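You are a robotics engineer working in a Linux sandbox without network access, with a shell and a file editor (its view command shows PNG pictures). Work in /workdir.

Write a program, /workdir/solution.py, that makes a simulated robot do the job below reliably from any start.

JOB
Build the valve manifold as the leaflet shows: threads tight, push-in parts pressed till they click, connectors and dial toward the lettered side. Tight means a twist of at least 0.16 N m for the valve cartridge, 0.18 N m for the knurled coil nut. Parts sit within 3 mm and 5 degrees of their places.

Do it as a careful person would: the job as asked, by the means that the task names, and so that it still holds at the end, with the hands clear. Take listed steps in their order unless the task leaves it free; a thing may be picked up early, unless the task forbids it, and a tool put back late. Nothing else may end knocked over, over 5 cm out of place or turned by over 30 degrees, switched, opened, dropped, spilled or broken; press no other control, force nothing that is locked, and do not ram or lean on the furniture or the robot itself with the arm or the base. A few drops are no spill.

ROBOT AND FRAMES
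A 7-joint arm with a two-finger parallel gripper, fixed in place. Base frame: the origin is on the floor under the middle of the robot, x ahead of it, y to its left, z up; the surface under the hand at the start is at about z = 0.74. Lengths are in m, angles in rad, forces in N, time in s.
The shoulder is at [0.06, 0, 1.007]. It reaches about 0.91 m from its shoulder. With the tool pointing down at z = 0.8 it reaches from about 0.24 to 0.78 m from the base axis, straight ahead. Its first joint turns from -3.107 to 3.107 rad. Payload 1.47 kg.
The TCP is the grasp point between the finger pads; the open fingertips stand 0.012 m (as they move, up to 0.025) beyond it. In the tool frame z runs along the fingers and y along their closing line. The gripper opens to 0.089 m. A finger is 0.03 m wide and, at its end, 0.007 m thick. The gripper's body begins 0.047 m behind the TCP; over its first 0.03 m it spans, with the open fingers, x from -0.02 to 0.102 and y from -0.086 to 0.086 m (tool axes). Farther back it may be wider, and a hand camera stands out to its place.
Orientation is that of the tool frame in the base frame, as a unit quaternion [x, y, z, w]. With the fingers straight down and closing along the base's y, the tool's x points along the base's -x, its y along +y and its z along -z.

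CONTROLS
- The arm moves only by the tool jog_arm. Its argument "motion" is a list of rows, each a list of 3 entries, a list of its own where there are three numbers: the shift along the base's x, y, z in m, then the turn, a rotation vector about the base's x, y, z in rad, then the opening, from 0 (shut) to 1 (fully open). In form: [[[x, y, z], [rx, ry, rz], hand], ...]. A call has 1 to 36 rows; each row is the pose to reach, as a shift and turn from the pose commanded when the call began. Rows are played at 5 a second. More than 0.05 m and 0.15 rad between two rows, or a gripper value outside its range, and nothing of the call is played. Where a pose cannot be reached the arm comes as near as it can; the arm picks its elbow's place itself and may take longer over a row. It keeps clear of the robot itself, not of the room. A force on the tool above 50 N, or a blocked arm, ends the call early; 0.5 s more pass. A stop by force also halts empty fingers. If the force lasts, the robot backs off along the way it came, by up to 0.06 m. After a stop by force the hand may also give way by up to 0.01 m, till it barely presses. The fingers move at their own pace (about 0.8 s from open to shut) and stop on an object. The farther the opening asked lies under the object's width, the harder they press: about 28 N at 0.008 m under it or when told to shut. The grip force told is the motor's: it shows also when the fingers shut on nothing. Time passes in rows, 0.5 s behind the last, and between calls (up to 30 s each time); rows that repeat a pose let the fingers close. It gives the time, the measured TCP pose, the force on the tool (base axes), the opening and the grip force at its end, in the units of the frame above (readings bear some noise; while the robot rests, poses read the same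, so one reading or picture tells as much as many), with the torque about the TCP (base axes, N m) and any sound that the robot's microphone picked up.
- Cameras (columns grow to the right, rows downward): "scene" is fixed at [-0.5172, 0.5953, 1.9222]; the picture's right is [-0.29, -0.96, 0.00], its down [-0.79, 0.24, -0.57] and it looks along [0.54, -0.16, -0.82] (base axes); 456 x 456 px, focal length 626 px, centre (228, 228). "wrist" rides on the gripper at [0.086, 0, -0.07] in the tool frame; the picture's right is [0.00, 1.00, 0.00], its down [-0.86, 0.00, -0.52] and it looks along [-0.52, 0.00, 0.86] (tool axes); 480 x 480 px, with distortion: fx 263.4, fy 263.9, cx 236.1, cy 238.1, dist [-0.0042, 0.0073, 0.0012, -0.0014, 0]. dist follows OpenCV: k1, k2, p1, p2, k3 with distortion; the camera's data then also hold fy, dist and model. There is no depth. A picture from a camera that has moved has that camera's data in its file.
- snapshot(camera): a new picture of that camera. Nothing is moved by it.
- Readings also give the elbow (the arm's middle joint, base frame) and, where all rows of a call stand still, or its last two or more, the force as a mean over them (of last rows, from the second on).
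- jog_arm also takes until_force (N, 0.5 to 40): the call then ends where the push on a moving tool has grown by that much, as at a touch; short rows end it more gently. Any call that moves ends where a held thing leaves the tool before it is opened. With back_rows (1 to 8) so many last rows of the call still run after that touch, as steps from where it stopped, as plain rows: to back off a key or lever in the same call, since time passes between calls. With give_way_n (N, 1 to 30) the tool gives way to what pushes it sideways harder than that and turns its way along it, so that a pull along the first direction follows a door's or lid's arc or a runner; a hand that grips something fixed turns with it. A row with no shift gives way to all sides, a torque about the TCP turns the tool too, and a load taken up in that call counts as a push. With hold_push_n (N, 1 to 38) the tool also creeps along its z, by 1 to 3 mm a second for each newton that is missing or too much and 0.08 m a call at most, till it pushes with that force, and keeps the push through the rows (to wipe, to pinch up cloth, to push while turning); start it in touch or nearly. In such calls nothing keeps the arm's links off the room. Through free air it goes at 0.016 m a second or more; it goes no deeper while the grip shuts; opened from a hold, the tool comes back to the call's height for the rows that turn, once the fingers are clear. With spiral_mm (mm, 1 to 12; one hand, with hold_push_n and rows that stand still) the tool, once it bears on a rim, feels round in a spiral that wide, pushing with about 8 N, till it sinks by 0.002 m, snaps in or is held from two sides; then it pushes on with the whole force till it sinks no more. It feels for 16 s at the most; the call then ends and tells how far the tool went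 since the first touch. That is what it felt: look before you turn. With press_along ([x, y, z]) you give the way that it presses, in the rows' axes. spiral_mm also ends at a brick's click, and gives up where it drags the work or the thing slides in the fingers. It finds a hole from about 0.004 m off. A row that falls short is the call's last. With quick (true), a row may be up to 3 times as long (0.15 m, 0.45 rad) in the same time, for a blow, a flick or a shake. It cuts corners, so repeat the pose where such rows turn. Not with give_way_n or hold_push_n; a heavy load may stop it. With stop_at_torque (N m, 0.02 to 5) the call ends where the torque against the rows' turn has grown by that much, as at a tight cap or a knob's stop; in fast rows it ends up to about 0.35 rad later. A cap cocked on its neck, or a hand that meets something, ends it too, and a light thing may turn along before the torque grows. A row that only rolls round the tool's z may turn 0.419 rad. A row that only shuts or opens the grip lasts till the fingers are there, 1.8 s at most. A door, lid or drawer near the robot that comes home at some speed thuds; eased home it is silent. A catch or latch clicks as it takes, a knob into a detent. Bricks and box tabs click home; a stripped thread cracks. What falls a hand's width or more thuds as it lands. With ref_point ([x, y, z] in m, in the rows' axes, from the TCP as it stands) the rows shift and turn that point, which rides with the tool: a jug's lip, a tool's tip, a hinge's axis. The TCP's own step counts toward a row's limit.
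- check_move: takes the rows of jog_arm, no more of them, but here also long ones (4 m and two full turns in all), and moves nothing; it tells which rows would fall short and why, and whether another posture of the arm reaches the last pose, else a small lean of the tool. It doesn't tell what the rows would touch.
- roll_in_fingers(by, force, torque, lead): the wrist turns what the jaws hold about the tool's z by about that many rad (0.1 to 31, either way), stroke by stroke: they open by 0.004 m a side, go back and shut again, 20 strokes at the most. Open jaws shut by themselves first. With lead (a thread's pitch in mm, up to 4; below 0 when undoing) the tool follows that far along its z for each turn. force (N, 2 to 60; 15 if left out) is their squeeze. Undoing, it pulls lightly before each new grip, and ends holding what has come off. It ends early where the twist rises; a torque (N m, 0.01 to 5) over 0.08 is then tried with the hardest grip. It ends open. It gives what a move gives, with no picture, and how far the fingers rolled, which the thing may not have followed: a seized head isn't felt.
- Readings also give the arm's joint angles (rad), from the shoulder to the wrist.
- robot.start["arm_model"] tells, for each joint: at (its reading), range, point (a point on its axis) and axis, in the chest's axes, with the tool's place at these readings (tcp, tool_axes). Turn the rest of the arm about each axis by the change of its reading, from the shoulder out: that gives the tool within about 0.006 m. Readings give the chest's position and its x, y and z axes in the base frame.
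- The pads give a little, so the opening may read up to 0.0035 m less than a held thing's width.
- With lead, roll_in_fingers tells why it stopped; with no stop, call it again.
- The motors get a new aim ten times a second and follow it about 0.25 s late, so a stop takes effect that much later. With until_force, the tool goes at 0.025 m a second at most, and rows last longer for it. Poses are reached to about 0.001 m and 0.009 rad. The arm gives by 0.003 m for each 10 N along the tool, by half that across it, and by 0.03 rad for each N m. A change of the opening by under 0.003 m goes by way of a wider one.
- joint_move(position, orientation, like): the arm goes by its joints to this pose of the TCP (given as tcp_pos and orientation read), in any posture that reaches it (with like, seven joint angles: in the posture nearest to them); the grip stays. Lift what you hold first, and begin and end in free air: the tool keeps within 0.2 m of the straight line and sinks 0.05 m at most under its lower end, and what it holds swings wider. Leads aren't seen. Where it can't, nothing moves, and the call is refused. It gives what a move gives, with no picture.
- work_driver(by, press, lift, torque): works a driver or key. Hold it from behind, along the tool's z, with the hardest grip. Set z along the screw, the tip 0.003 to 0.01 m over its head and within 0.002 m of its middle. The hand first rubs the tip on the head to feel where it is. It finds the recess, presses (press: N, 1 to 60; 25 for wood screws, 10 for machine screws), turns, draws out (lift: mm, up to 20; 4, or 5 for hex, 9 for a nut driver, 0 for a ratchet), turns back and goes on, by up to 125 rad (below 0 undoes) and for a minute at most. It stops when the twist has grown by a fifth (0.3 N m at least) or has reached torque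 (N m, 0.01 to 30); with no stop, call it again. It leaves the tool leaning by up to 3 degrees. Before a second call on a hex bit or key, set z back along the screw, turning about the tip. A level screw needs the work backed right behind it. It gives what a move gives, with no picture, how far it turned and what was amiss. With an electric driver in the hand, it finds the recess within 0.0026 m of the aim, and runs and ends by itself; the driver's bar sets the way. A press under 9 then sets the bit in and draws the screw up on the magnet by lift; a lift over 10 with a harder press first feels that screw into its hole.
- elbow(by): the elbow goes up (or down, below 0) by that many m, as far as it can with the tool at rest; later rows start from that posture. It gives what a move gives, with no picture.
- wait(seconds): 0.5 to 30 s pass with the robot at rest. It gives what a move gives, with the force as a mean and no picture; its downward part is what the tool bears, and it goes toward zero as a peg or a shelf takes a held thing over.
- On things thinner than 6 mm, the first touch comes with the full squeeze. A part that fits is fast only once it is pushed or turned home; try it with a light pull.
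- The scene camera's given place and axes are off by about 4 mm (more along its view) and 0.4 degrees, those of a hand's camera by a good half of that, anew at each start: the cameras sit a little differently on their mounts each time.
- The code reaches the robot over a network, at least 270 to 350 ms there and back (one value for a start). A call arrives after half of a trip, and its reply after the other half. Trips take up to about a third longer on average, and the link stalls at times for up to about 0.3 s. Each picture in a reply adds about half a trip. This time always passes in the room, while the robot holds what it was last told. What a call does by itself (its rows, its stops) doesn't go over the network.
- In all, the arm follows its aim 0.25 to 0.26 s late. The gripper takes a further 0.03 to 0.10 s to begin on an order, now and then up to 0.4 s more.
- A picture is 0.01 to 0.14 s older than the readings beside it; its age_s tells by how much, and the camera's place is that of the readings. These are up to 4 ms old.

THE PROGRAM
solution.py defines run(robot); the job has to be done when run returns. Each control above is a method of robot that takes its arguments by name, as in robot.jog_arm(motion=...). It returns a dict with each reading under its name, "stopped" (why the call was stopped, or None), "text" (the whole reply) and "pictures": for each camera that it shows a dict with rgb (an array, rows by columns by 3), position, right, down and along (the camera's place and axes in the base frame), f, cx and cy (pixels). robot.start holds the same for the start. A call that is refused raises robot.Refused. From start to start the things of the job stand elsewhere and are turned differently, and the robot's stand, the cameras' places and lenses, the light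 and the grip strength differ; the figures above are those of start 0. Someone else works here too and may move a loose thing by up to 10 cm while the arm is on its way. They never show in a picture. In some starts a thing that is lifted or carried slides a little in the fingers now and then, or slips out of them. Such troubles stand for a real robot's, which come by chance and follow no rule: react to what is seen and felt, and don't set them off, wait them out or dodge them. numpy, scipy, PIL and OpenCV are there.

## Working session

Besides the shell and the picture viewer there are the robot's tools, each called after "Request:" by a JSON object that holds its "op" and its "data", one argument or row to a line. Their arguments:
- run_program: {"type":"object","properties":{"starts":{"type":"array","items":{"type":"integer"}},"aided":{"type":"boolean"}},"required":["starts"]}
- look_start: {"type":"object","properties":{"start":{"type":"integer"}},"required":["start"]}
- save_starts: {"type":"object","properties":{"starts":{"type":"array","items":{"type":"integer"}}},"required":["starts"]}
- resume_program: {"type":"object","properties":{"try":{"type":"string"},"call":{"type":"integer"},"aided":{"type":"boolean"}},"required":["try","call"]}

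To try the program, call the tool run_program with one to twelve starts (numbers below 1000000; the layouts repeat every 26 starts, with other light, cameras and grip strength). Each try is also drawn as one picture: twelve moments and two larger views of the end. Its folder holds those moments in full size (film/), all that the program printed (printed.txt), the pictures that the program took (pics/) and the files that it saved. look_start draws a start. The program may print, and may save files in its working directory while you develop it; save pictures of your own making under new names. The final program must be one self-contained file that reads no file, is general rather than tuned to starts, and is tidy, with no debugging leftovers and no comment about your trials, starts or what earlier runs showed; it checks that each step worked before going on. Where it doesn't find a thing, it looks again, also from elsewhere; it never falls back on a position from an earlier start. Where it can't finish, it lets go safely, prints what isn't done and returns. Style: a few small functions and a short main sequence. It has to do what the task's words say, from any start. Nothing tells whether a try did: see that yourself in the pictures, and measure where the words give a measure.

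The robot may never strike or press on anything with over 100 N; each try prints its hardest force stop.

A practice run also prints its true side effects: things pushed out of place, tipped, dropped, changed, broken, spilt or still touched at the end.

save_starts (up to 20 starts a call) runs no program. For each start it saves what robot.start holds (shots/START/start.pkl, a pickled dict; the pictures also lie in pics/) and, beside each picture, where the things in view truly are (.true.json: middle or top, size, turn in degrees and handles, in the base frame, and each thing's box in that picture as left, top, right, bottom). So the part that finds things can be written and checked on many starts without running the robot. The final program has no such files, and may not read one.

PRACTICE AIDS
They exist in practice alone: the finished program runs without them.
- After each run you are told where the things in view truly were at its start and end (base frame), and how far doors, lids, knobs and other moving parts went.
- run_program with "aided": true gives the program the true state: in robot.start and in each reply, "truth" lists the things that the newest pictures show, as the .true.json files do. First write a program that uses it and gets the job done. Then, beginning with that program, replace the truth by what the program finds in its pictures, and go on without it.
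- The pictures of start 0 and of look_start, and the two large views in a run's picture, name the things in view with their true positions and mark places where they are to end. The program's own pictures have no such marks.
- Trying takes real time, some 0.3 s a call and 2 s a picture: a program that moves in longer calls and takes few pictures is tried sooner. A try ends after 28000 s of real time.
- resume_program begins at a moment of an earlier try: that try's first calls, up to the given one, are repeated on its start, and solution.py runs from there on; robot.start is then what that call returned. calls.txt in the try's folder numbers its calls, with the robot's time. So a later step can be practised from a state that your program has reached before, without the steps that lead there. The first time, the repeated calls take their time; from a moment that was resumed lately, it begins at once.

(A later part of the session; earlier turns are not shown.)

```bash
cd /workdir/dev; cat h_job.py; cat log.py
```

```text
# ---------------------------------------------------------------- handling parts

def pick(cell, plan, sights):
    """Takes a part by the plan; what the cell notes as held has the grasp as it came out."""
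    arm, thing = cell.arm, plan.thing
    arm.grip(plan.opening)
    sight, others = cell.look(moved(plan.grasp, UP * 0.06)), cell.things(thing)
    seen = refit(thing, [sight], others)
    if not seen or distance(seen.middle, thing.middle) > 0.004:
        raise Trouble("the part is no longer where it was")
    grasp = moved(plan.grasp, (refit(thing, sights + [sight], others, 0.0008) or seen).middle - thing.middle)
    if arm.feel_to(grasp) > 0.003:
        raise Trouble("something is in the way of the fingers")
    width = arm.grip(0)
    error = (arm.tool[:3, 3] - grasp[:3, 3]) @ grasp[:3, :3] * [1, 0, 1]     # the fingers centre it along their y
    if not 0.68 * plan.width < width < plan.width + 0.004 or arm.feel_to(moved(grasp, UP * 0.015), force=12) < -0.005:
        arm.grip(plan.opening)
        raise Trouble("the part does not come with the fingers")
    arm.load, cell.held = width, plan._replace(grasp=plan.grasp @ pose(error))
    cell.loose.remove(thing)


def tool_for(cell, frame):
    """The tool's pose that brings the held part into this one."""
    return frame @ np.linalg.inv(cell.held.thing.frame) @ cell.held.grasp


def put_down(cell, frame):
    """Sets the held part down on the bench in this pose."""
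    arm, tool = cell.arm, tool_for(cell, frame)
    arm.travel(moved(tool, UP * 0.06))
    arm.feel_to(moved(tool, -UP * 0.001), force=3)
    arm.grip(cell.held.opening)
    cell.loose.append(Thing(cell.held.thing.kind, frame))
    arm.rise(0.06)


def fetch(cell, step, seats):
    """Takes a part so that it can be brought to one of the seats; stands it up or makes room first if need be."""
    for _ in range(5):
        part, sights = cell.find(step.kind)
        if part.upright and (plan := cell.planner(part).move(part, seats, step)):
            return pick(cell, plan, sights)
        for thing in sorted(cell.loose, key=lambda other: distance(other.middle, part.middle)):
            if distance(thing.middle, part.middle) > 0.1:
                raise Trouble(f"the fingers cannot get at the {step.kind}")
            if plan := cell.planner(thing).rearrange(thing, cell.outline):
                pick(cell, plan, sights)
                put_down(cell, plan.goal)
                break
    raise Trouble(f"no {step.kind} can be taken")


# ---------------------------------------------------------------- fitting parts

def feel_in(arm, step, seat):
    """Lowers the held part into its place, going on from where a rim leads it and feeling round where it sticks."""
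    near = moved(seat, UP * (step.mouth - step.seat + 0.004))
    arm.clicked, spirals = False, 0
    arm.feel_to(near, force=4)
    arm.feel_to(moved(seat, (near - arm.tool)[:3, 3] * [1, 1, 0]), force=4)
    for _ in range(10):
        left = arm.above(seat)
        if arm.clicked or left < step.slack and not step.push:
            return
        arm.sink(left + 0.0005 * step.push, step.push or 6)
        if arm.above(seat) < step.slack:
            return
        if arm.above(seat) > left - 0.0007 and not arm.clicked:
            if (spirals := spirals + 1) > 2:
                break
            arm.jog(arm.aim, rest=3, hold_push_n=8, spiral_mm=2 + spirals)
    raise Trouble(f"the {step.kind} does not go in")


def upright(tool):
    return hand_axes(yaw_of(tool) + np.pi)


def standing_proud(arm, part, push=3):
    """Pushes on a fitted part's top with the shut fingers; tells how far it then stands too high."""
    top = pose((*part.frame[:2, 3], part.skin()[:, 2].max() + tip_reach(0)), upright(arm.aim))
    arm.rise(top[2, 3] + 0.02 - arm.aim[2, 3])
    arm.grip(0)
    arm.feel_to(moved(top, -UP * (0.004 + 0.0004 * push)), push, 0.003)
    height = arm.above(top)
    arm.rise(0.02)
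    if height < -0.003:
        raise Trouble(f"the {part.kind} has fallen off")
    return height


def drop_in(arm, step, part, seat, opening):
    """Lets the part fall down its bore, and feels that it is gone."""
    arm.grip(opening)
    arm.go(moved(seat, UP * 0.0035), rest=1)
    if (width := arm.grip(0)) > 0.005:
        arm.load = width
        raise Trouble(f"the {step.kind} sticks in the bore's mouth")


def press_home(arm, step, part, seat, opening):
    """Lets go of a part that has clicked, and presses on the top of one that has not."""
    arm.grip(opening)
    if not arm.clicked and standing_proud(arm, part, push=30) > 0.001 and not arm.clicked:
        raise Jam(f"the {step.kind} does not click home")


def screw_home(arm, step, part, seat, opening):
    """Screws the part down till the twist is high enough, and feels that it is down."""
    if arm.above(seat) < 0.002:
        raise Trouble(f"the {step.kind} does not meet its thread")
    for _ in range(6):
        why = arm.roll(25, step.torque)
        slip = re.search(r"about ([\d.]+) N m", why)
        if "rose to the torque" in why or slip and float(slip[1]) >= 0.22:
            if standing_proud(arm, part) < 0.0015:
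                return
            arm.grip(opening)
        arm.go(pose(seat[:3, 3] + UP * 0.003, upright(arm.aim)), 0.01)
    raise Jam(f"the {step.kind} does not get tight")


def slide_on(arm, step, part, seat, opening):
    arm.grip(opening)


def square_up(cell, coil):
    """Turns a coil on its stem till it is square to the block, by gripping the flats of its terminal."""
    arm, tool = cell.arm, pose(apply(coil, (0.035, 0, 0.006 + tip_reach(0.026))), hand_axes(yaw_of(coil) + np.pi))
    arm.travel(moved(tool, UP * 0.06))
    arm.grip(0.046)
    width = arm.feel_to(tool) < 0.003 and arm.grip(0)
    arm.grip(0.046)
    if abs(width - 0.026) > 0.0015:
        raise Trouble("the coil does not sit square")


# A step's heights are those of the part's foot over the block's top: where it first meets its place (mouth) and
# where it ends or is let go (seat). The fingertips stand at tips over the foot. It is in once it is within slack.
Step = namedtuple("Step", "kind bores finish tips mouth seat slack yaws aside push torque", defaults=(TURNS, 0, 0, 0))
FRONT = -np.pi / 2
STEPS = (
    Step("strainer", (5, 6), drop_in, 0.009, 0, -0.007, 0.002),
    Step("cartridge", (5, 6), screw_home, 0.0195, 0, -0.016, 0.009, torque=0.4),
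    Step("poppet", (3, 4), drop_in, 0.011, 0, -0.009, 0.002),
    Step("bung", (3, 4), press_home, 0.0125, 0, -0.0098, 0.002, push=20),
    Step("stopper", (0, 1, 2), press_home, 0.0115, 0, -0.009, 0.002, push=15),
    Step("coil", (5, 6), slide_on, 0.020, 0.060, 0.012, 0.005, [FRONT]),
    Step("nut", (5, 6), screw_home, 0.003, 0.060, 0.0525, 0.012, torque=0.3),
    Step("connector", (5, 6), press_home, 0.008, 0.042, 0.0325, 0.002, [FRONT, -FRONT], -0.0345, push=20),
    Step("gauge", (7,), press_home, 0.034, 0, -0.012, 0.002, [FRONT], push=20),
)


def fit(cell, step, bore):
    """Fetches a part and fits it at this bore."""
    arm, (x, y, _) = cell.arm, BORES[bore]
    if step.kind in ("nut", "connector"):
        cell.follow_block()
        square_up(cell, cell.block.frame @ flat_pose(x, y, 0.012, FRONT))
    fetch(cell, step, [cell.block.frame @ flat_pose(x, y + step.aside, step.seat, yaw) for yaw in step.yaws])
    part = Thing(step.kind, cell.follow_block() @ cell.held.goal)
    seat = tool_for(cell, part.frame)
    cell.look(moved(seat, UP * (step.mouth - step.seat + 0.04)))
    feel_in(arm, step, seat)
    step.finish(arm, step, part, seat, cell.held.opening)
    if step.finish is not drop_in:
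        cell.fitted.append(part)


def recover(cell):
    """Puts back what is held and looks the bench over."""
    if cell.arm.load:
        put_down(cell, cell.held.thing.frame)
    if cell.furniture:
        cell.search()


def persist(cell, action, *arguments):
    """Does the action, and tries it again after trouble; tells whether it got done."""
    for attempt in range(6):
        try:
            if attempt:
                recover(cell)
            action(cell, *arguments)
            return True
        except (Trouble, Jam, cell.arm.robot.Refused) as trouble:
            print(f"Trouble: {trouble}.")
            if isinstance(trouble, Jam):
                break
    return False


def run(robot):
    cell, to_do = Cell(Arm(robot)), [(step, bore) for step in STEPS for bore in step.bores]
    if persist(cell, Cell.survey):
        while to_do and persist(cell, fit, *to_do[0]):
            to_do.pop(0)
    persist(cell, withdraw)
    print("Not fitted: " + ", ".join(step.kind for step, _ in to_do) if to_do else "The manifold is built.")


def withdraw(cell):
    """Puts back what is held and takes the hand away."""
    if cell.arm.load:
        put_down(cell, cell.held.thing.frame)
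    cell.arm.rise(max(0.0, 1.0 - cell.arm.aim[2, 3]))


import pickle, time, sys, traceback
SKIP=('stopped','text','clock','tcp_pos','orientation','ft_force','torque','opening','gripper_force','joint angles','elbow','chest position','chest axes','pictures','truth',"joints allow a turn about the tool's z of")
LOGF=open('log.txt','w'); REC=[]; STATE={}
def L(*a): print(*a,file=LOGF,flush=True)
def callers(n=4,skip=2):
    f=sys._getframe(skip); names=[]
    while f and len(names)<n and f.f_code.co_name not in('run','<module>','persist'):
        if not f.f_code.co_name.startswith(('w_','<')): names.append(f.f_code.co_name)
        f=f.f_back
    return '<'.join(names)
def desc(t): return t and '%s(%.4f %.4f %.3f yaw %.0f tilt %.0f)'%(t.kind,*t.middle,np.degrees(yaw_of(t.frame)),np.degrees(np.arccos(np.clip(t.frame[2,2],-1,1))))
def wrapped(owner,name):
    def deco(w):
        old=owner[name] if isinstance(owner,dict) else getattr(owner,name)
        def w_new(*a,**k): return w(old,*a,**k)
        owner.__setitem__(name,w_new) if isinstance(owner,dict) else setattr(owner,name,w_new)
    return deco
G=globals()
@wrapped(Arm,'note')
def w_note(old,arm,l,goal=None):
    STATE['n']=STATE.get('n',0)+1
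    extra={k:v for k,v in l.items() if k not in SKIP and not k.startswith(('stopped in','stops so'))}
    t=tool_pose(l); g=t if goal is None else goal; e=t[:3,3]-g[:3,3]; r=rotvec(t[:3,:3]@g[:3,:3].T)
    L('  #%d %6.1f'%(STATE['n'],l['clock']),callers(),l['tcp_pos'],'e','%.1f %.1f %.1f'%tuple(e*1000),'r %.0f %.0f %.0f'%tuple(r*1000),'F',extra.pop('mean force',l['ft_force']),'T',l['torque'],'w',l['opening'],l['gripper_force'],(l['stopped'] or '').split('; the commanded')[0],extra or '')
    return old(arm,l,goal)
@wrapped(Arm,'picture')
def w_picture(old,arm,camera='wrist'):
    STATE['n']=STATE.get('n',0)+1
    r=arm.robot.snapshot(camera=camera); p=r['pictures'][camera]; c=STATE.get('cell')
    REC.append(dict(n=STATE['n'],who=callers(),camera=camera,pic={k:v for k,v in p.items() if k!='rgb'},reply={k:v for k,v in arm.reply.items() if k not in('pictures','truth')},truth=r.get('truth'),step=STATE.get('step'),hold=STATE.get('hold'),
        things=c and [(t.kind,t.frame) for t in c.things()]))
    STATE['truth']=r.get('truth'); L('  #%d picture'%STATE['n'],callers())
    return p
def versus(t):
    c=[u for u in STATE.get('truth') or [] if u['name'].endswith(t.kind)]
    if not c: return ''
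    u=min(c,key=lambda u:distance(u['centre'],t.middle))
    return 'true %s yaw %s tilt %s err %.1f %.1f'%(u['centre'],u['yaw'],u['tilt'],*(1000*(t.middle-u['centre'])[:2]))
@wrapped(Cell,'survey')
def w_survey(old,cell):
    STATE['cell']=cell; t=time.process_time(); old(cell)
    L('SURVEY cpu %.0f'%(time.process_time()-t),(cell.mount*1000).round(1),*map(desc,cell.furniture))
    for t in cell.loose: L('    ',desc(t),versus(t))
    have=sorted(t.kind for t in cell.loose); want=sorted(s.kind for s in STEPS for b in s.bores)
    if have!=want: print('survey differs',[k for k in set(have+want) if have.count(k)>want.count(k)],'lack',[k for k in set(have+want) if have.count(k)<want.count(k)])
@wrapped(Cell,'search')
def w_search(old,cell,*a):
    old(cell,*a); L('SEARCH',*map(desc,cell.loose))
@wrapped(Cell,'inspect')
def w_inspect(old,cell,thing):
    r=old(cell,thing); L('INSPECT',desc(thing),len(r),'->',*[desc(t)+' '+versus(t) for t in cell.loose if distance(t.middle,thing.middle)<.03]); return r
@wrapped(G,'calibrate')
def w_cal(old,*a):
    r=old(*a); L('CAL',r[0][:2,3],np.degrees(yaw_of(r[0])),r[2]); return r
@wrapped(G,'pick')
def w_pick(old,cell,plan,*a):
    L('PICK',desc(plan.thing),'width',plan.width,'play %.3f'%((plan.opening-plan.width-.003)/2),'lean %.2f'%np.arcsin(plan.grasp[2,0]),'to',desc(Thing(plan.thing.kind,plan.goal)))
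    STATE['hold']=None; old(cell,plan,*a); STATE['hold']=tool_for(cell,np.eye(4))
@wrapped(G,'put_down')
def w_put(old,cell,frame):
    print('put down',desc(cell.held.thing),STATE['n']); L('PUT',desc(Thing(cell.held.thing.kind,frame))); return old(cell,frame)
@wrapped(Cell,'follow_block')
def w_follow(old,cell):
    b=cell.block.frame; r=old(cell); rel=np.linalg.inv(b)@cell.block.frame
    L('BLOCK moved %.1f %.1f %.2f'%(*rel[:2,3]*1000,np.degrees(yaw_of(rel))),desc(cell.block),versus(cell.block)); return r
@wrapped(G,'standing_proud')
def w_proud(old,*a,**k):
    r=old(*a,**k); L('PROUD %.1f'%(1000*r)); return r
@wrapped(G,'fit')
def w_fit(old,cell,step,bore):
    STATE['step']=(step.kind,bore); L('FIT',step.kind,bore); t=time.process_time()
    try: old(cell,step,bore)
    except Exception as e:
        L('TROUBLE',e); print(step.kind,bore,'#',STATE['n'],end=' '); raise
    L('DONE',step.kind,bore,'cpu %.1f'%(time.process_time()-t))
@wrapped(G,'run')
def w_run(old,robot):
    try: old(robot)
    finally:
        c=STATE.get('cell')
        pickle.dump(dict(rec=REC,mount=c and c.mount,outline=c and c.outline,model=robot.start['arm_model']),open('rec.pkl','wb'))
        import resource; print('clock',c and c.arm.reply['clock'],'calls',STATE.get('n'),'MB',resource.getrusage(0).ru_maxrss//1000,'cpu %.0f'%time.process_time())
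```

```bash
cd /workdir/dev; cat c_view.py d_sight.py
```

```text
# ---------------------------------------------------------------- pictures

class View:
    """A picture freed of distortion, with its camera's place corrected by the mount's error."""

    def __init__(self, picture, mount=np.zeros(6)):
        self.lens = np.array([[picture["f"], 0, picture["cx"]],
                              [0, picture.get("fy", picture["f"]), picture["cy"]], [0, 0, 1]])
        height, width = picture["rgb"].shape[:2]
        maps = cv2.initUndistortRectifyMap(self.lens, np.array(picture.get("dist", np.zeros(5))), None,
                                           self.lens, (width, height), cv2.CV_32F)
        self.rgb = cv2.remap(picture["rgb"], *maps, cv2.INTER_CUBIC, borderMode=cv2.BORDER_REPLICATE).astype(np.float32)
        axes = np.transpose([picture["right"], picture["down"], picture["along"]])
        self.told = pose(picture["position"], Rotation.from_matrix(axes).as_matrix())
        self.remount(mount)

    def remount(self, mount):
        self.frame = self.told @ pose(mount[:3], spin(mount[3:]))
        self.eye = self.frame[:3, 3]
        self.matrix = self.frame[:3, :3] @ self.lens.T

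    def pixels(self, points):
        rays = (points - self.eye) @ self.matrix
        return rays[..., :2] / np.maximum(rays[..., 2:], 1e-3)

    def on_plane(self, pixels, height):
        pixels = np.asarray(pixels, float)
        rays = np.concatenate([pixels, np.ones_like(pixels[..., :1])], -1) @ np.linalg.inv(self.matrix)
        return self.eye + rays * (height - self.eye[2]) / rays[..., 2:]

    def sample(self, image, points):
        """The image's values at a two-dimensional array of points in space."""
        pixels = self.pixels(points).astype(np.float32)
        return cv2.remap(image, pixels[..., 0], pixels[..., 1], cv2.INTER_LINEAR)


def grid(frame, xs, ys):
    x, y = np.meshgrid(xs, ys)
    return apply(frame, np.dstack([x, y, 0 * x]))


# ---------------------------------------------------------------- the block

def dark_spots(view):
    """Middles of the round dark spots of about a bore's size at the height of the block's top."""
    span = np.arange(-0.4, 0.4, 0.001)
    points = grid(pose(view.on_plane((240, 160), DECK)), span, span)
    grey = view.sample(view.rgb[..., 1], points)
    around = cv2.morphologyEx(grey, cv2.MORPH_CLOSE, np.ones((25, 25), np.uint8))
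    _, _, stats, middles = cv2.connectedComponentsWithStats((grey < 0.75 * around).astype(np.uint8))
    return np.array([points[round(v), round(u), :2] for (_, _, w, h, area), (u, v) in zip(stats, middles)
                     if 8 <= min(w, h) and max(w, h) <= min(25, 1.4 * min(w, h)) and area > 0.5 * w * h])


def match_bores(spots):
    """The block's pose if its pattern of bores is among these spots."""
    best, found = 5.5, None
    spots, bores = spots.reshape(-1, 2) @ [1, 1j], BORES[:, :2] @ [1, 1j]
    for a, b in itertools.permutations(spots, 2):
        for i, j in ((0, 4), (5, 7), (1, 3)):
            turn = (b - a) / (bores[j] - bores[i])
            if abs(abs(turn) - 1) < 0.04:
                origin = a - turn * bores[i]
                misses = np.abs((origin + turn * bores)[:, None] - spots).min(1)
                score = np.clip(1.5 - misses / 0.004, 0, 1).sum()
                if score > best:
                    best, found = score, flat_pose(origin.real, origin.imag, DECK, np.angle(turn))
    return found


def bore_rims(view, block, bores, reach):
    """For each bore in sight, the pixels at which the picture turns from dark to light around it."""
    turns = np.linspace(0, 2 * np.pi, 36, endpoint=False)
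    spokes = np.c_[np.cos(turns), np.sin(turns), 0 * turns]
    rims = []
    for index in bores:
        x, y, radius = BORES[index]
        radii = radius + np.linspace(-reach, reach, 41)
        points = apply(block, [x, y, 0] + spokes[:, None] * radii[:, None])
        pixels = view.pixels(points)
        if pixels.min() > 2 and pixels[..., 0].max() < 477 and pixels[..., 1].max() < 275:
            rise = np.gradient(cv2.GaussianBlur(view.sample(view.rgb[..., 1], points), (9, 1), 2), axis=1)
            rims.append((view, index, pixels[np.arange(len(turns)), rise.argmax(1)]))
    return rims


def rim_misses(rims, block):
    """How far, in mm, the rims' pixels lie from the bores of a block at this pose."""
    misses = [np.linalg.norm(view.on_plane(pixels, DECK) - apply(block, [*BORES[index, :2], 0]), axis=1)
              - BORES[index, 2] for view, index, pixels in rims]
    return 1000 * np.concatenate([miss - 0.8 * np.median(miss) for miss in misses])    # glare narrows a bore


def calibrate(views, block):
    """Finds the block's pose and the hand camera's mounting error from views from several sides."""
    def misses(values):
        for view in views:
            view.remount(values[3:])
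        return np.r_[rim_misses(rims, flat_pose(*values[:2], DECK, values[2])), values[3:] * 100]

    values = np.r_[block[:2, 3], yaw_of(block), np.zeros(6)]
    seen = [match_bores(dark_spots(view)) for view in views]
    rims = [rim for view, at in zip(views, seen) if at is not None for rim in bore_rims(view, at, range(8), 0.003)]
    for _ in range(2):
        values = least_squares(misses, values, loss="soft_l1", f_scale=0.2, x_scale=1e-3).x
        error = np.median(np.abs(misses(values)))
        block = flat_pose(*values[:2], DECK, values[2])
        rims = [rim for view in views for rim in bore_rims(view, block, range(8), 0.0015)]
    return block, values[3:], error


def edge_offsets(view, block, reach):
    """How far out the edge of the block's top is seen at points all round it, and how its x, y and yaw bear on that."""
    corners = np.array([(-114, -20, 0), (114, -20, 0), (114, 88, 0), (-114, 88, 0)]) / 1000
    sides = np.roll(corners, -1, axis=0) - corners
    points = np.vstack([corners + share * sides for share in np.linspace(0.06, 0.94, 40)])
    normals = np.tile(np.cross(sides, UP) / np.linalg.norm(sides, axis=1)[:, None], (40, 1))
    offsets = np.linspace(-reach, reach, 61)
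    red = view.sample(view.rgb[..., 0], apply(block, points[:, None] + normals[:, None] * offsets[:, None]))
    return (offsets[np.gradient(cv2.GaussianBlur(red, (13, 1), 3), axis=1).argmin(1)],
            np.c_[normals[:, :2], np.cross(points, normals)[:, 2]])


def follow_edges(view, block, usual):
    """The block's pose near this one at which its edges have their usual offsets, or None if there is none."""
    for reach in (0.01, 0.004, 0.0025):
        offsets, effects = edge_offsets(view, block, reach)
        fit = least_squares(lambda values: effects @ values + usual - offsets, np.zeros(3), loss="cauchy",
                            f_scale=reach / 8, x_scale=1e-3, gtol=None)
        block = block @ flat_pose(*fit.x[:2], 0, fit.x[2])
    return block if (np.abs(fit.fun) < 0.0006).reshape(-1, 2).mean(0).min() > 0.45 else None

# ---------------------------------------------------------------- finding things

# Each colour as a mixture of (share, three means, three spreads) of a pixel's
# log red/green, log blue/green and log green, taken relative to the bench around it.
COLOURS = {
    BLUE: [(0.87, 0.00, 0.00, 0.00, 0.021, 0.015, 0.09), (0.10, -0.01, 0.00, -0.41, 0.034, 0.022, 0.20),
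           (0.03, -0.02, 0.01, -0.85, 0.050, 0.035, 0.30)],
    RED: [(0.64, 1.18, -0.24, -0.50, 0.110, 0.040, 0.18), (0.36, 0.98, -0.15, -0.72, 0.210, 0.060, 0.40)],
    GREEN: [(0.70, -0.40, -0.59, 0.18, 0.130, 0.110, 0.12), (0.30, -0.63, -0.51, -0.65, 0.180, 0.130, 0.35)],
    BRASS: [(0.42, 0.30, -0.65, 0.01, 0.050, 0.150, 0.42), (0.39, 0.44, -1.10, 0.14, 0.040, 0.170, 0.35),
            (0.19, 0.13, -0.41, -0.41, 0.060, 0.140, 0.20)],
    GAUZE: [(0.58, 0.25, -0.43, -0.91, 0.090, 0.160, 0.30), (0.42, 0.59, -1.24, -1.33, 0.100, 0.340, 0.37)],
    BLACK: [(0.60, 0.19, -0.16, -0.65, 0.032, 0.025, 0.28), (0.40, 0.07, -0.07, -1.25, 0.090, 0.080, 0.43)],
    GREY: [(0.56, 0.19, -0.17, 0.18, 0.028, 0.021, 0.22), (0.26, 0.13, -0.13, -0.30, 0.035, 0.028, 0.25),
           (0.18, 0.04, -0.06, -0.70, 0.044, 0.033, 0.28)],
    STEEL: [(0.58, 0.19, -0.17, 0.30, 0.040, 0.030, 0.35), (0.24, 0.09, -0.10, -0.53, 0.057, 0.043, 0.46),
            (0.18, 0.00, -0.02, -0.41, 0.043, 0.028, 0.17)],
    CREAM: [(0.70, 0.24, -0.22, 0.69, 0.025, 0.018, 0.18), (0.30, 0.20, -0.19, 0.20, 0.040, 0.030, 0.35)],
    BAND: [(0.74, -0.26, 0.36, -0.81, 0.100, 0.085, 0.39), (0.26, -0.03, 0.08, -1.03, 0.100, 0.100, 0.42)],
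    ORANGE: [(0.59, 0.29, -0.27, -0.35, 0.047, 0.049, 0.34), (0.41, 0.43, -0.44, -0.28, 0.061, 0.120, 0.29)],
}
# Fronts that the outline does not tell: the turn in doubt, the colours of the mark and of what is around it,
# the shade in which they differ, and by how much at least.
FRONTS = {"gauge": (np.pi, CREAM, BLACK, 2, 0.4), "connector": (np.pi / 2, ORANGE, GREY, 0, 0.04)}
FURNITURE = ("block", "rack", "leaflet")
PARTS = tuple(kind for kind in SHAPES if kind not in FURNITURE)


def log_shades(rgb):
    """Log red/green, log blue/green and log green of each pixel."""
    red, green, blue = np.log(np.maximum(cv2.GaussianBlur(rgb, (0, 0), 0.5), 0) + 8).transpose(2, 0, 1)
    return np.dstack([red - green, blue - green, green])


def bench_pixels(shades):
    return (shades[..., 0] < -0.2) & (shades[..., 1] > 0.03) & (shades[..., 2] > 3.7)


def colour_shades(rgb):
    """The shades of each pixel, less those of the bench around it."""
    shades = log_shades(rgb)
    bench = bench_pixels(shades)
    if bench.mean() < 0.01:
        raise Trouble("the bench is not in sight")
    bench &= (np.abs(shades - np.median(shades[bench], 0)) < (0.09, 0.06, 0.6)).all(2)
    sums = cv2.resize(np.dstack([shades, bench]) * bench[..., None], (60, 60), interpolation=cv2.INTER_AREA)
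    sums = cv2.GaussianBlur(sums, (0, 0), 3) + 0.01 * sums.mean((0, 1))
    return shades - cv2.resize(sums[..., :3] / sums[..., 3:], shades.shape[1::-1])


def colour_evidence(shades):
    """How strongly each pixel speaks for each colour, from 0 to 100."""
    layers = []
    for mixture in map(np.float32, COLOURS.values()):
        density = sum(part[0] / part[4:].prod() * np.exp(np.square(shades - part[1:4]) @ (-0.5 / part[4:] ** 2))
                      for part in mixture)
        layers.append(np.minimum(20 * np.log1p(density), 100).astype(np.int8))
    return np.dstack(layers)


def draw(canvas, rays, label, corner=0, step=1):
    """Fills the outline of these rays, which are points times a view's matrix."""
    rays = rays[rays[:, 2] > 0.01]
    if len(rays):
        outline = ((rays[:, :2] / rays[:, 2:] - corner) * (16 / step)).astype(np.int32)
        cv2.fillConvexPoly(canvas, cv2.convexHull(outline), label, shift=4)


class Sight(View):
    """A view with the evidence for each colour, wherever the hand is not in the way."""

    def __init__(self, picture, reply, mount):
        super().__init__(picture, mount)
        self.shades = colour_shades(self.rgb)
        self.evidence = colour_evidence(self.shades)
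        hand = np.zeros(self.rgb.shape[:2], np.uint8)
        for corners in apply(tool_pose(reply), box_corners(hand_boxes(reply["opening"])[:7])):
            draw(hand, (corners - self.eye) @ self.matrix, 1)
        self.evidence[cv2.dilate(hand, np.ones((7, 7))) > 0] = 0

    def keep_to(self, outline):
        """Forgets all that is not seen against the bench with this outline."""
        inside = np.zeros(self.rgb.shape[:2], np.uint8)
        draw(inside, (outline - self.eye) @ self.matrix, 1)
        self.evidence[inside == 0] = 0


def bench_outline(sights):
    """Points along the edge of the bench, as far as it lies near the robot."""
    span = np.arange(-1.1, 1.1, 0.003)
    points = grid(pose(SHOULDER * [1, 1, 0] + UP * BENCH), span, span)
    blue = np.any([sight.sample(cv2.erode(sight.evidence[..., BLUE].astype(np.uint8), np.ones((3, 3))), points) > 90
                   for sight in sights], axis=0)
    _, labels, stats, _ = cv2.connectedComponentsWithStats(blue.astype(np.uint8))
    points = points[labels == 1 + stats[1:, cv2.CC_STAT_AREA].argmax()]
    corners = points[ConvexHull(points[:, :2]).vertices]
    return np.linspace(corners, np.roll(corners, -1, axis=0), 50, endpoint=False).transpose(1, 0, 2).reshape(-1, 3)


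class Patch:
    """A cut-out of a sight around a point. It tells how well a thing would fit in there among the known others."""

    def __init__(self, sight, others, point=None, radius=None):
        self.sight, size = sight, np.array(sight.rgb.shape[1::-1])
        self.corner, end, self.step = 0 * size, size, 1
        if point is not None:
            pixels = sight.pixels(box_corners([(point - radius, point + radius)])[0])
            self.corner, end = np.clip([pixels.min(0), pixels.max(0)], 0, size).astype(int)
            self.step = 1 + (end - self.corner).max() // 170
        evidence = sight.evidence[self.corner[1]:end[1]:self.step, self.corner[0]:end[0]:self.step].copy()
        self.seen = evidence.any(2)
        self.index = len(COLOURS) * np.arange(self.seen.size).reshape(self.seen.shape)
        known = np.full(self.seen.shape, -1, np.int8)
        for other in others if self.seen.any() else ():
            labels = self.render(other)
            if labels.any():
                known = np.where(labels, np.maximum(known, evidence.take(self.index + labels)), known)
                if point is not None and other.hides(point, sight.eye):
                    self.seen &= labels == 0
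        self.covered = known >= 0
        self.gain = (evidence - np.where(self.covered, known, evidence[..., BLUE])[..., None]) * self.seen[..., None]
        self.gain[..., BLUE] = 0

    def render(self, thing):
        """The thing's colour at each pixel."""
        canvas, shape, rotation = np.zeros(self.seen.shape, np.uint8), thing.shape, thing.frame[:3, :3]
        eye = (self.sight.eye - thing.frame[:3, 3]) @ rotation
        matrix = rotation.T @ self.sight.matrix
        for index in np.argsort(-np.square(shape.middles - eye).sum(1)):
            colour, corners, *marks = shape.solids[index]
            draw(canvas, (corners - eye) @ matrix, colour, self.corner, self.step)
            for colour, corners in marks:
                flat = np.ptp(corners, axis=0).argmin()
                if (eye - corners[0])[flat] * (corners[0] - shape.middles[index])[flat] > 0:
                    draw(canvas, (corners - eye) @ matrix, colour, self.corner, self.step)
        return canvas


def patches_at(sights, others, point, radius):
    return [patch for patch in (Patch(sight, others, point, radius) for sight in sights) if patch.seen.any()]


def score(thing, patches):
    return sum(patch.gain.take(patch.index + patch.render(thing)).sum() * patch.step ** 2 for patch in patches)


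def quality(thing, patches):
    """The mean gain over the thing's pixels: above 30 or so where it is there, below 0 where it is not."""
    area = sum(np.count_nonzero(patch.render(thing) * patch.seen) * patch.step ** 2 for patch in patches)
    return score(thing, patches) / max(area, 40)


def settle(thing, patches, step, last_step):
    """Shifts and turns the thing to where the patches show it best; gives its score too."""
    best = score(thing, patches)
    while step >= last_step:
        before = best
        for move in np.vstack([np.eye(3), -np.eye(3)]) @ spin(-UP * yaw_of(thing.frame)) * step:
            trial = thing.nudged(move * [1, 1, 0], 1.5 * move[2] / thing.shape.radius)
            if (value := score(trial, patches)) > best:
                best, thing = value, trial
        step /= 1 if best > before else 2
    return best, thing


def refit(thing, sights, others, step=0.002):
    """The thing where these sights show it best, or None if they do not show it about there."""
    patches = patches_at(sights, others, thing.middle, thing.shape.radius + 2 * step)
    thing = settle(thing, patches, step, 0.0002)[1]
    return thing if quality(thing, patches) > 22 else None


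def faced(thing, sights):
    """The thing, turned about its own axis if that brings its dial or stripe to where the sights show it."""
    def contrast(trial, sight):
        labels, shade = Patch(sight, []).render(trial) * sight.evidence.any(2), sight.shades[..., channel]
        return (shade[labels == mark] - np.median(shade[labels == ground]) - least).sum() if ground in labels else 0

    if thing is None or thing.kind not in FRONTS:
        return thing
    turn, mark, ground, channel, least = FRONTS[thing.kind]
    return max(thing, Thing(thing.kind, thing.frame @ flat_pose(0, 0, 0, turn)),
               key=lambda trial: sum(contrast(trial, sight) for sight in sights))


def identify(sight, pixel, sights, others, kinds, level):
    """The thing of one of these kinds that best explains what is seen around this pixel, if any does."""
    def first(pairs, count):
        return sorted(pairs, key=lambda pair: -pair[0])[:count]

    point, radius = sight.on_plane(pixel, level + 0.015), 1.3 * max(SHAPES[kind].radius for kind in kinds) + 0.005
    patches, guesses = patches_at([sight], others, point, radius), []
    for kind in kinds:
        for rest in SHAPES[kind].rests:
            place = sight.on_plane(pixel, min(resting(kind, rest, 0, 0, 0, level).middle[2], level + 0.025))
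            thing = resting(kind, rest, *place[:2], 0, level)
            turned = [thing.nudged(0, yaw) for yaw in np.arange(12) * np.pi / 6]
            guesses += first([(score(thing, patches), thing) for thing in turned], 2)
    guesses = [settle(thing, patches, thing.shape.radius / 5, thing.shape.radius / 11)
               for _, thing in first(guesses, 30)]
    patches = patches_at(sights, others, point, radius)
    guesses = [settle(thing, patches, thing.shape.radius / 8, 0.001)
               for _, thing in first([(score(thing, patches), thing) for _, thing in guesses], 8)]
    _, thing = max(guesses, key=lambda guess: guess[0] * (1 if guess[1].upright else 0.95))
    return refit(thing, sights, others, thing.shape.radius / 12)


def blobs(sight, known, least, support):
    """The spots of some least area on the support that no known thing accounts for, as (pixels, middle pixel)."""
    patch, taken = Patch(sight, known), Patch(sight, [thing for thing in known if thing is not support]).covered
    if support:
        taken |= patch.render(support) == 0
    pitch = (sight.eye[2] - BENCH) / sight.lens[0, 0]
    strange = (patch.gain > 35).any(2) & (cv2.dilate(taken.astype(np.uint8), np.ones((5, 5))) == 0)
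    strange = cv2.morphologyEx(strange.astype(np.uint8), cv2.MORPH_CLOSE, np.ones((3, 3)))
    strange = cv2.morphologyEx(strange, cv2.MORPH_OPEN, np.ones((1 + round(0.004 / pitch),) * 2))
    _, _, stats, middles = cv2.connectedComponentsWithStats(strange)
    return [(area, pixel) for area, pixel in zip(stats[1:, cv2.CC_STAT_AREA], middles[1:]) if area * pitch ** 2 > least]


def discover(sights, known, kinds, around, within, least=6e-5, support=None):
    """The things of these kinds that account for the blobs near a place, on the bench or on a support."""
    found, tried, level = [], [], support.skin()[:, 2].max() if support else BENCH
    for _ in range(3):
        spots = [(*blob, sight) for sight in sights for blob in blobs(sight, known + found, least, support)]
        count = len(found)
        for _, pixel, sight in sorted(spots, key=lambda spot: -spot[0]):
            point = sight.on_plane(pixel, level + 0.015)
            taken = any(distance(sight.pixels(thing.skin()), pixel).min() < 6 for thing in found[count:])
            if distance(point[:2], around[:2]) < within and not taken and all(distance(point, p) > 0.008 for p in tried):
                tried.append(point)
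                found += filter(None, [identify(sight, pixel, sights, known + found, kinds, level)])
        if len(found) == count:
            break
    for _ in range(len(found)):
        thing = found.pop(0)
        found += filter(None, [faced(refit(thing, sights, known + found), sights)])
    return found
```

```bash
cd /workdir/dev; cat t22.py t21.py t12.py t18.py lg.sh rec.py; ls /workdir /workdir/tries 2>/dev/null | head -100
```

```text
exec(open('/workdir/dev/rec.py').read()); exec(open('/workdir/dev/t13.py').read().split("if __name__")[0].split('import sys')[1])
np.set_printoptions(precision=2,suppress=True,linewidth=200)
def world(run,n):
    d=load(run); r=[r for r in d['rec'] if r['n']<=n][-1]; T=[Thing(*t) for t in r['things']]
    cell=Cell(Arm(types.SimpleNamespace(start=dict(r['reply'],arm_model=d['model'])))); cell.outline=d['outline']; cell.mount=d['mount']
    cell.furniture=[t for t in T if t.kind in FURNITURE]; cell.block=cell.furniture[0]; cell.loose=[t for t in T if t.kind not in FURNITURE]
    return cell
if __name__=='__main__':
    c=world(sys.argv[1],int(sys.argv[2])); cv2.imwrite('tmp/a.png',top(c.things(),c.outline,900,(.35,.3),1.1))
exec(open('/workdir/dev/rec.py').read())
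np.set_printoptions(precision=2,suppress=True,linewidth=200)
sets=pickle.load(open('tmp/sets.pkl','rb')); k=0
o,W,F=pickle.load(open(f'tmp/world{k}.pkl','rb'))
cell=Cell(Arm(types.SimpleNamespace(start=sets[k][1]['start']))); cell.outline=o
cell.furniture=[Thing(*t) for t in W]; cell.block=cell.furniture[0]; cell.loose=[Thing(*t) for t in F if t[0] in('connector','gauge')]
part=max([t for t in cell.loose if t.kind=='connector'],key=lambda t:reach_of(t.middle)); P=cell.planner(part); own=part.skin()
for grasp,width,shifts,costs in grasps(part):
    if not len(shifts): continue
    boxes=hand_boxes(width+.003,.006); free=clear(np.vstack([own,P.around(grasp)]),grasp,boxes,shifts,.0036)
    tool=grasp@pose(shifts[np.where(free,costs,np.inf).argmin()]); st=[tool,lifted(tool),drawn_in(tool)]
    ps=[cell.arm.posture(s) for s in st]
    if ps[0] is None: continue
    b=hand_boxes(.04)+[[-.01],[.01]]
    print('w',width,'yaw %.0f lean %.2f'%(np.degrees(yaw_of(grasp))+180,np.arcsin(grasp[2,0])),'free',free.sum(),[p is not None for p in ps],'wrist r %.2f'%reach_of(apply(tool,(0,0,-.247))),ps[0],[bool(clear(P.around(at),at,b)) for at in np.linspace(*st[1:],4)],'%.2f'%reach_of(apply(st[2],(0,0,-.25))))
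exec(open('/workdir/dev/core.py').read()); exec(open('/workdir/dev/data.py').read())
import sys,time,types
cv2.setNumThreads(1)
sets=pickle.load(open('tmp/sets.pkl','rb'))
for k in map(int,sys.argv[1:]):
    f,d,block,mount=sets[k]
    cache=f'tmp/world{k}.pkl'
    scene=View(d['start']['pictures']['scene'])
    blue = scene.on_plane(np.argwhere(bench_pixels(log_shades(scene.rgb)))[:, ::-1], BENCH)
    print(f[-16:-9],'bearing',round(bearing(blue[distance(blue, SHOULDER) < 0.85].mean(0)),2),round(bearing(apply(block,(0,.03,0))),2),'r',round(reach_of(apply(block,(0,.03,0))),2))
    if not os.path.exists(cache):
        S=[Sight(r['pictures']['wrist'],a,mount) for tag,r,a in d['views'] if tag in('survey','cal')]
        block,mount,e=calibrate(S,block); o=bench_outline(S[3:])
        for s in S: s.keep_to(o)
        W=[Thing('block',block)]; W+=discover(S,W,('rack','leaflet'),SHOULDER,1,.006); t=time.time()
        F=discover(S,W,PARTS,SHOULDER,.9); print('  %.0fs e %.2f'%(time.time()-t,e),compare(F,all_truth(d)))
        pickle.dump((o,[(t.kind,t.frame) for t in W],[(t.kind,t.frame) for t in F]),open(cache,'wb'))
    o,W,F=pickle.load(open(cache,'rb'))
    cell=Cell(Arm(types.SimpleNamespace(start=d['start']))); cell.outline=o
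    cell.furniture=[Thing(*t) for t in W]; cell.block=cell.furniture[0]; cell.loose=[Thing(*t) for t in F]
    out=[]
    for step in STEPS:
        for bore in step.bores:
            x,y,_=BORES[bore]; seats=[cell.block.frame @ flat_pose(x, y + step.aside, step.seat, yaw) for yaw in step.yaws]
            parts=[t for t in cell.loose if t.kind==step.kind]
            if not parts: out.append('NO '+step.kind); continue
            part=min(parts, key=lambda part: distance(part.middle, cell.block.middle) + (not part.upright)); t=time.time()
            walls = np.vstack([other.skin() for other in cell.furniture if other.kind != 'leaflet']); dx, dy, _ = part.middle - walls[distance(walls, part.middle).argmin()]
            looks=[cell.planner().look_pose(part.middle,np.arctan2(dy,dx)+turn) is not None for turn in (-.8,.8)]
            if not all(looks): out.append(f'looks {step.kind} {looks} r={reach_of(part.middle):.2f}')
            for i in range(5):
                plan=part.upright and cell.planner(part).move(part,seats,step)
                if plan: break
                plan=cell.planner(part).rearrange(part,o)
                if not plan:
                    out.append(f'STUCK {step.kind} r={reach_of(part.middle):.2f} up={part.upright}')
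                    for th in sorted(cell.loose,key=lambda x:distance(x.middle,part.middle))[1:3]:
                        if plan:=cell.planner(th).rearrange(th,o): out.append(f'moved {th.kind}'); cell.loose.remove(th); cell.loose.append(Thing(th.kind,plan.goal)); break
                    else: break
                    continue
                out.append(f'[{step.kind} up={part.upright} r={reach_of(part.middle):.2f} w={plan.width:.3f} lean {np.arcsin(plan.grasp[2,0]):.2f} play {(plan.opening-plan.width-.003)/2:.3f}]')
                cell.loose.remove(part); part=Thing(part.kind,plan.goal); cell.loose.append(part)
            cell.loose.remove(part)
            if plan and plan.opening-plan.width<.012: out.append(f'tight {step.kind}')
            if step.finish is not drop_in: cell.fitted.append(Thing(step.kind,seats[0]))
            if time.time()-t>8: out.append(f'slow {step.kind} {time.time()-t:.0f}')
    print('  ',*out,flush=True)
exec(open('/workdir/dev/rec.py').read())
d=load(sys.argv[1]); ns=list(map(int,sys.argv[2:])); ims=[]
for r in d['rec']:
    if r['n'] in ns:
        im=np.clip(pic(r)['rgb']*1.5,0,255).astype(np.uint8); cv2.putText(im,str(r['n']),(5,20),0,.7,(255,255,0),2); ims.append(im)
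cv2.imwrite('tmp/a.png',tile(ims,min(3,len(ims)) if len(ims)!=4 else 2))
#!/bin/bash
# lg.sh run from to
awk -v a=$2 -v b=$3 '/^  #/{n=substr($1,2)+0} n>=a&&n<=b' /workdir/runs/$1/log.txt | sed -e 's/ r [-0-9]* [-0-9]* [-0-9]* F/ F/; s/T \[[^]]*\] //; s/the force on the tool changed by as much as was asked/FORCE/; s/stopped in row/row/; s/jog<//; s/go<through<//' | cut -c1-${4:-210}
exec(open('/workdir/dev/core.py').read()); exec(open('/workdir/dev/data.py').read())
import sys,types
def load(run):
    d=pickle.load(open(f'runs/{run}/rec.pkl','rb')); files=sorted(glob.glob(f'runs/{run}/pics/*.png'),key=lambda f:int(os.path.basename(f).split('_')[0]))[2:]
    for r,f in zip(d['rec'],files): r['file']=f
    return d
def pic(r): return dict(r['pic'],rgb=cv2.imread(r['file'])[...,::-1].copy())
def sight(d,r,keep=True):
    s=Sight(pic(r),r['reply'],d['mount'])
    if keep: s.keep_to(d['outline'])
    return s
/workdir:
dev
pics
runs
shots
solution.py
start0
tmp
```

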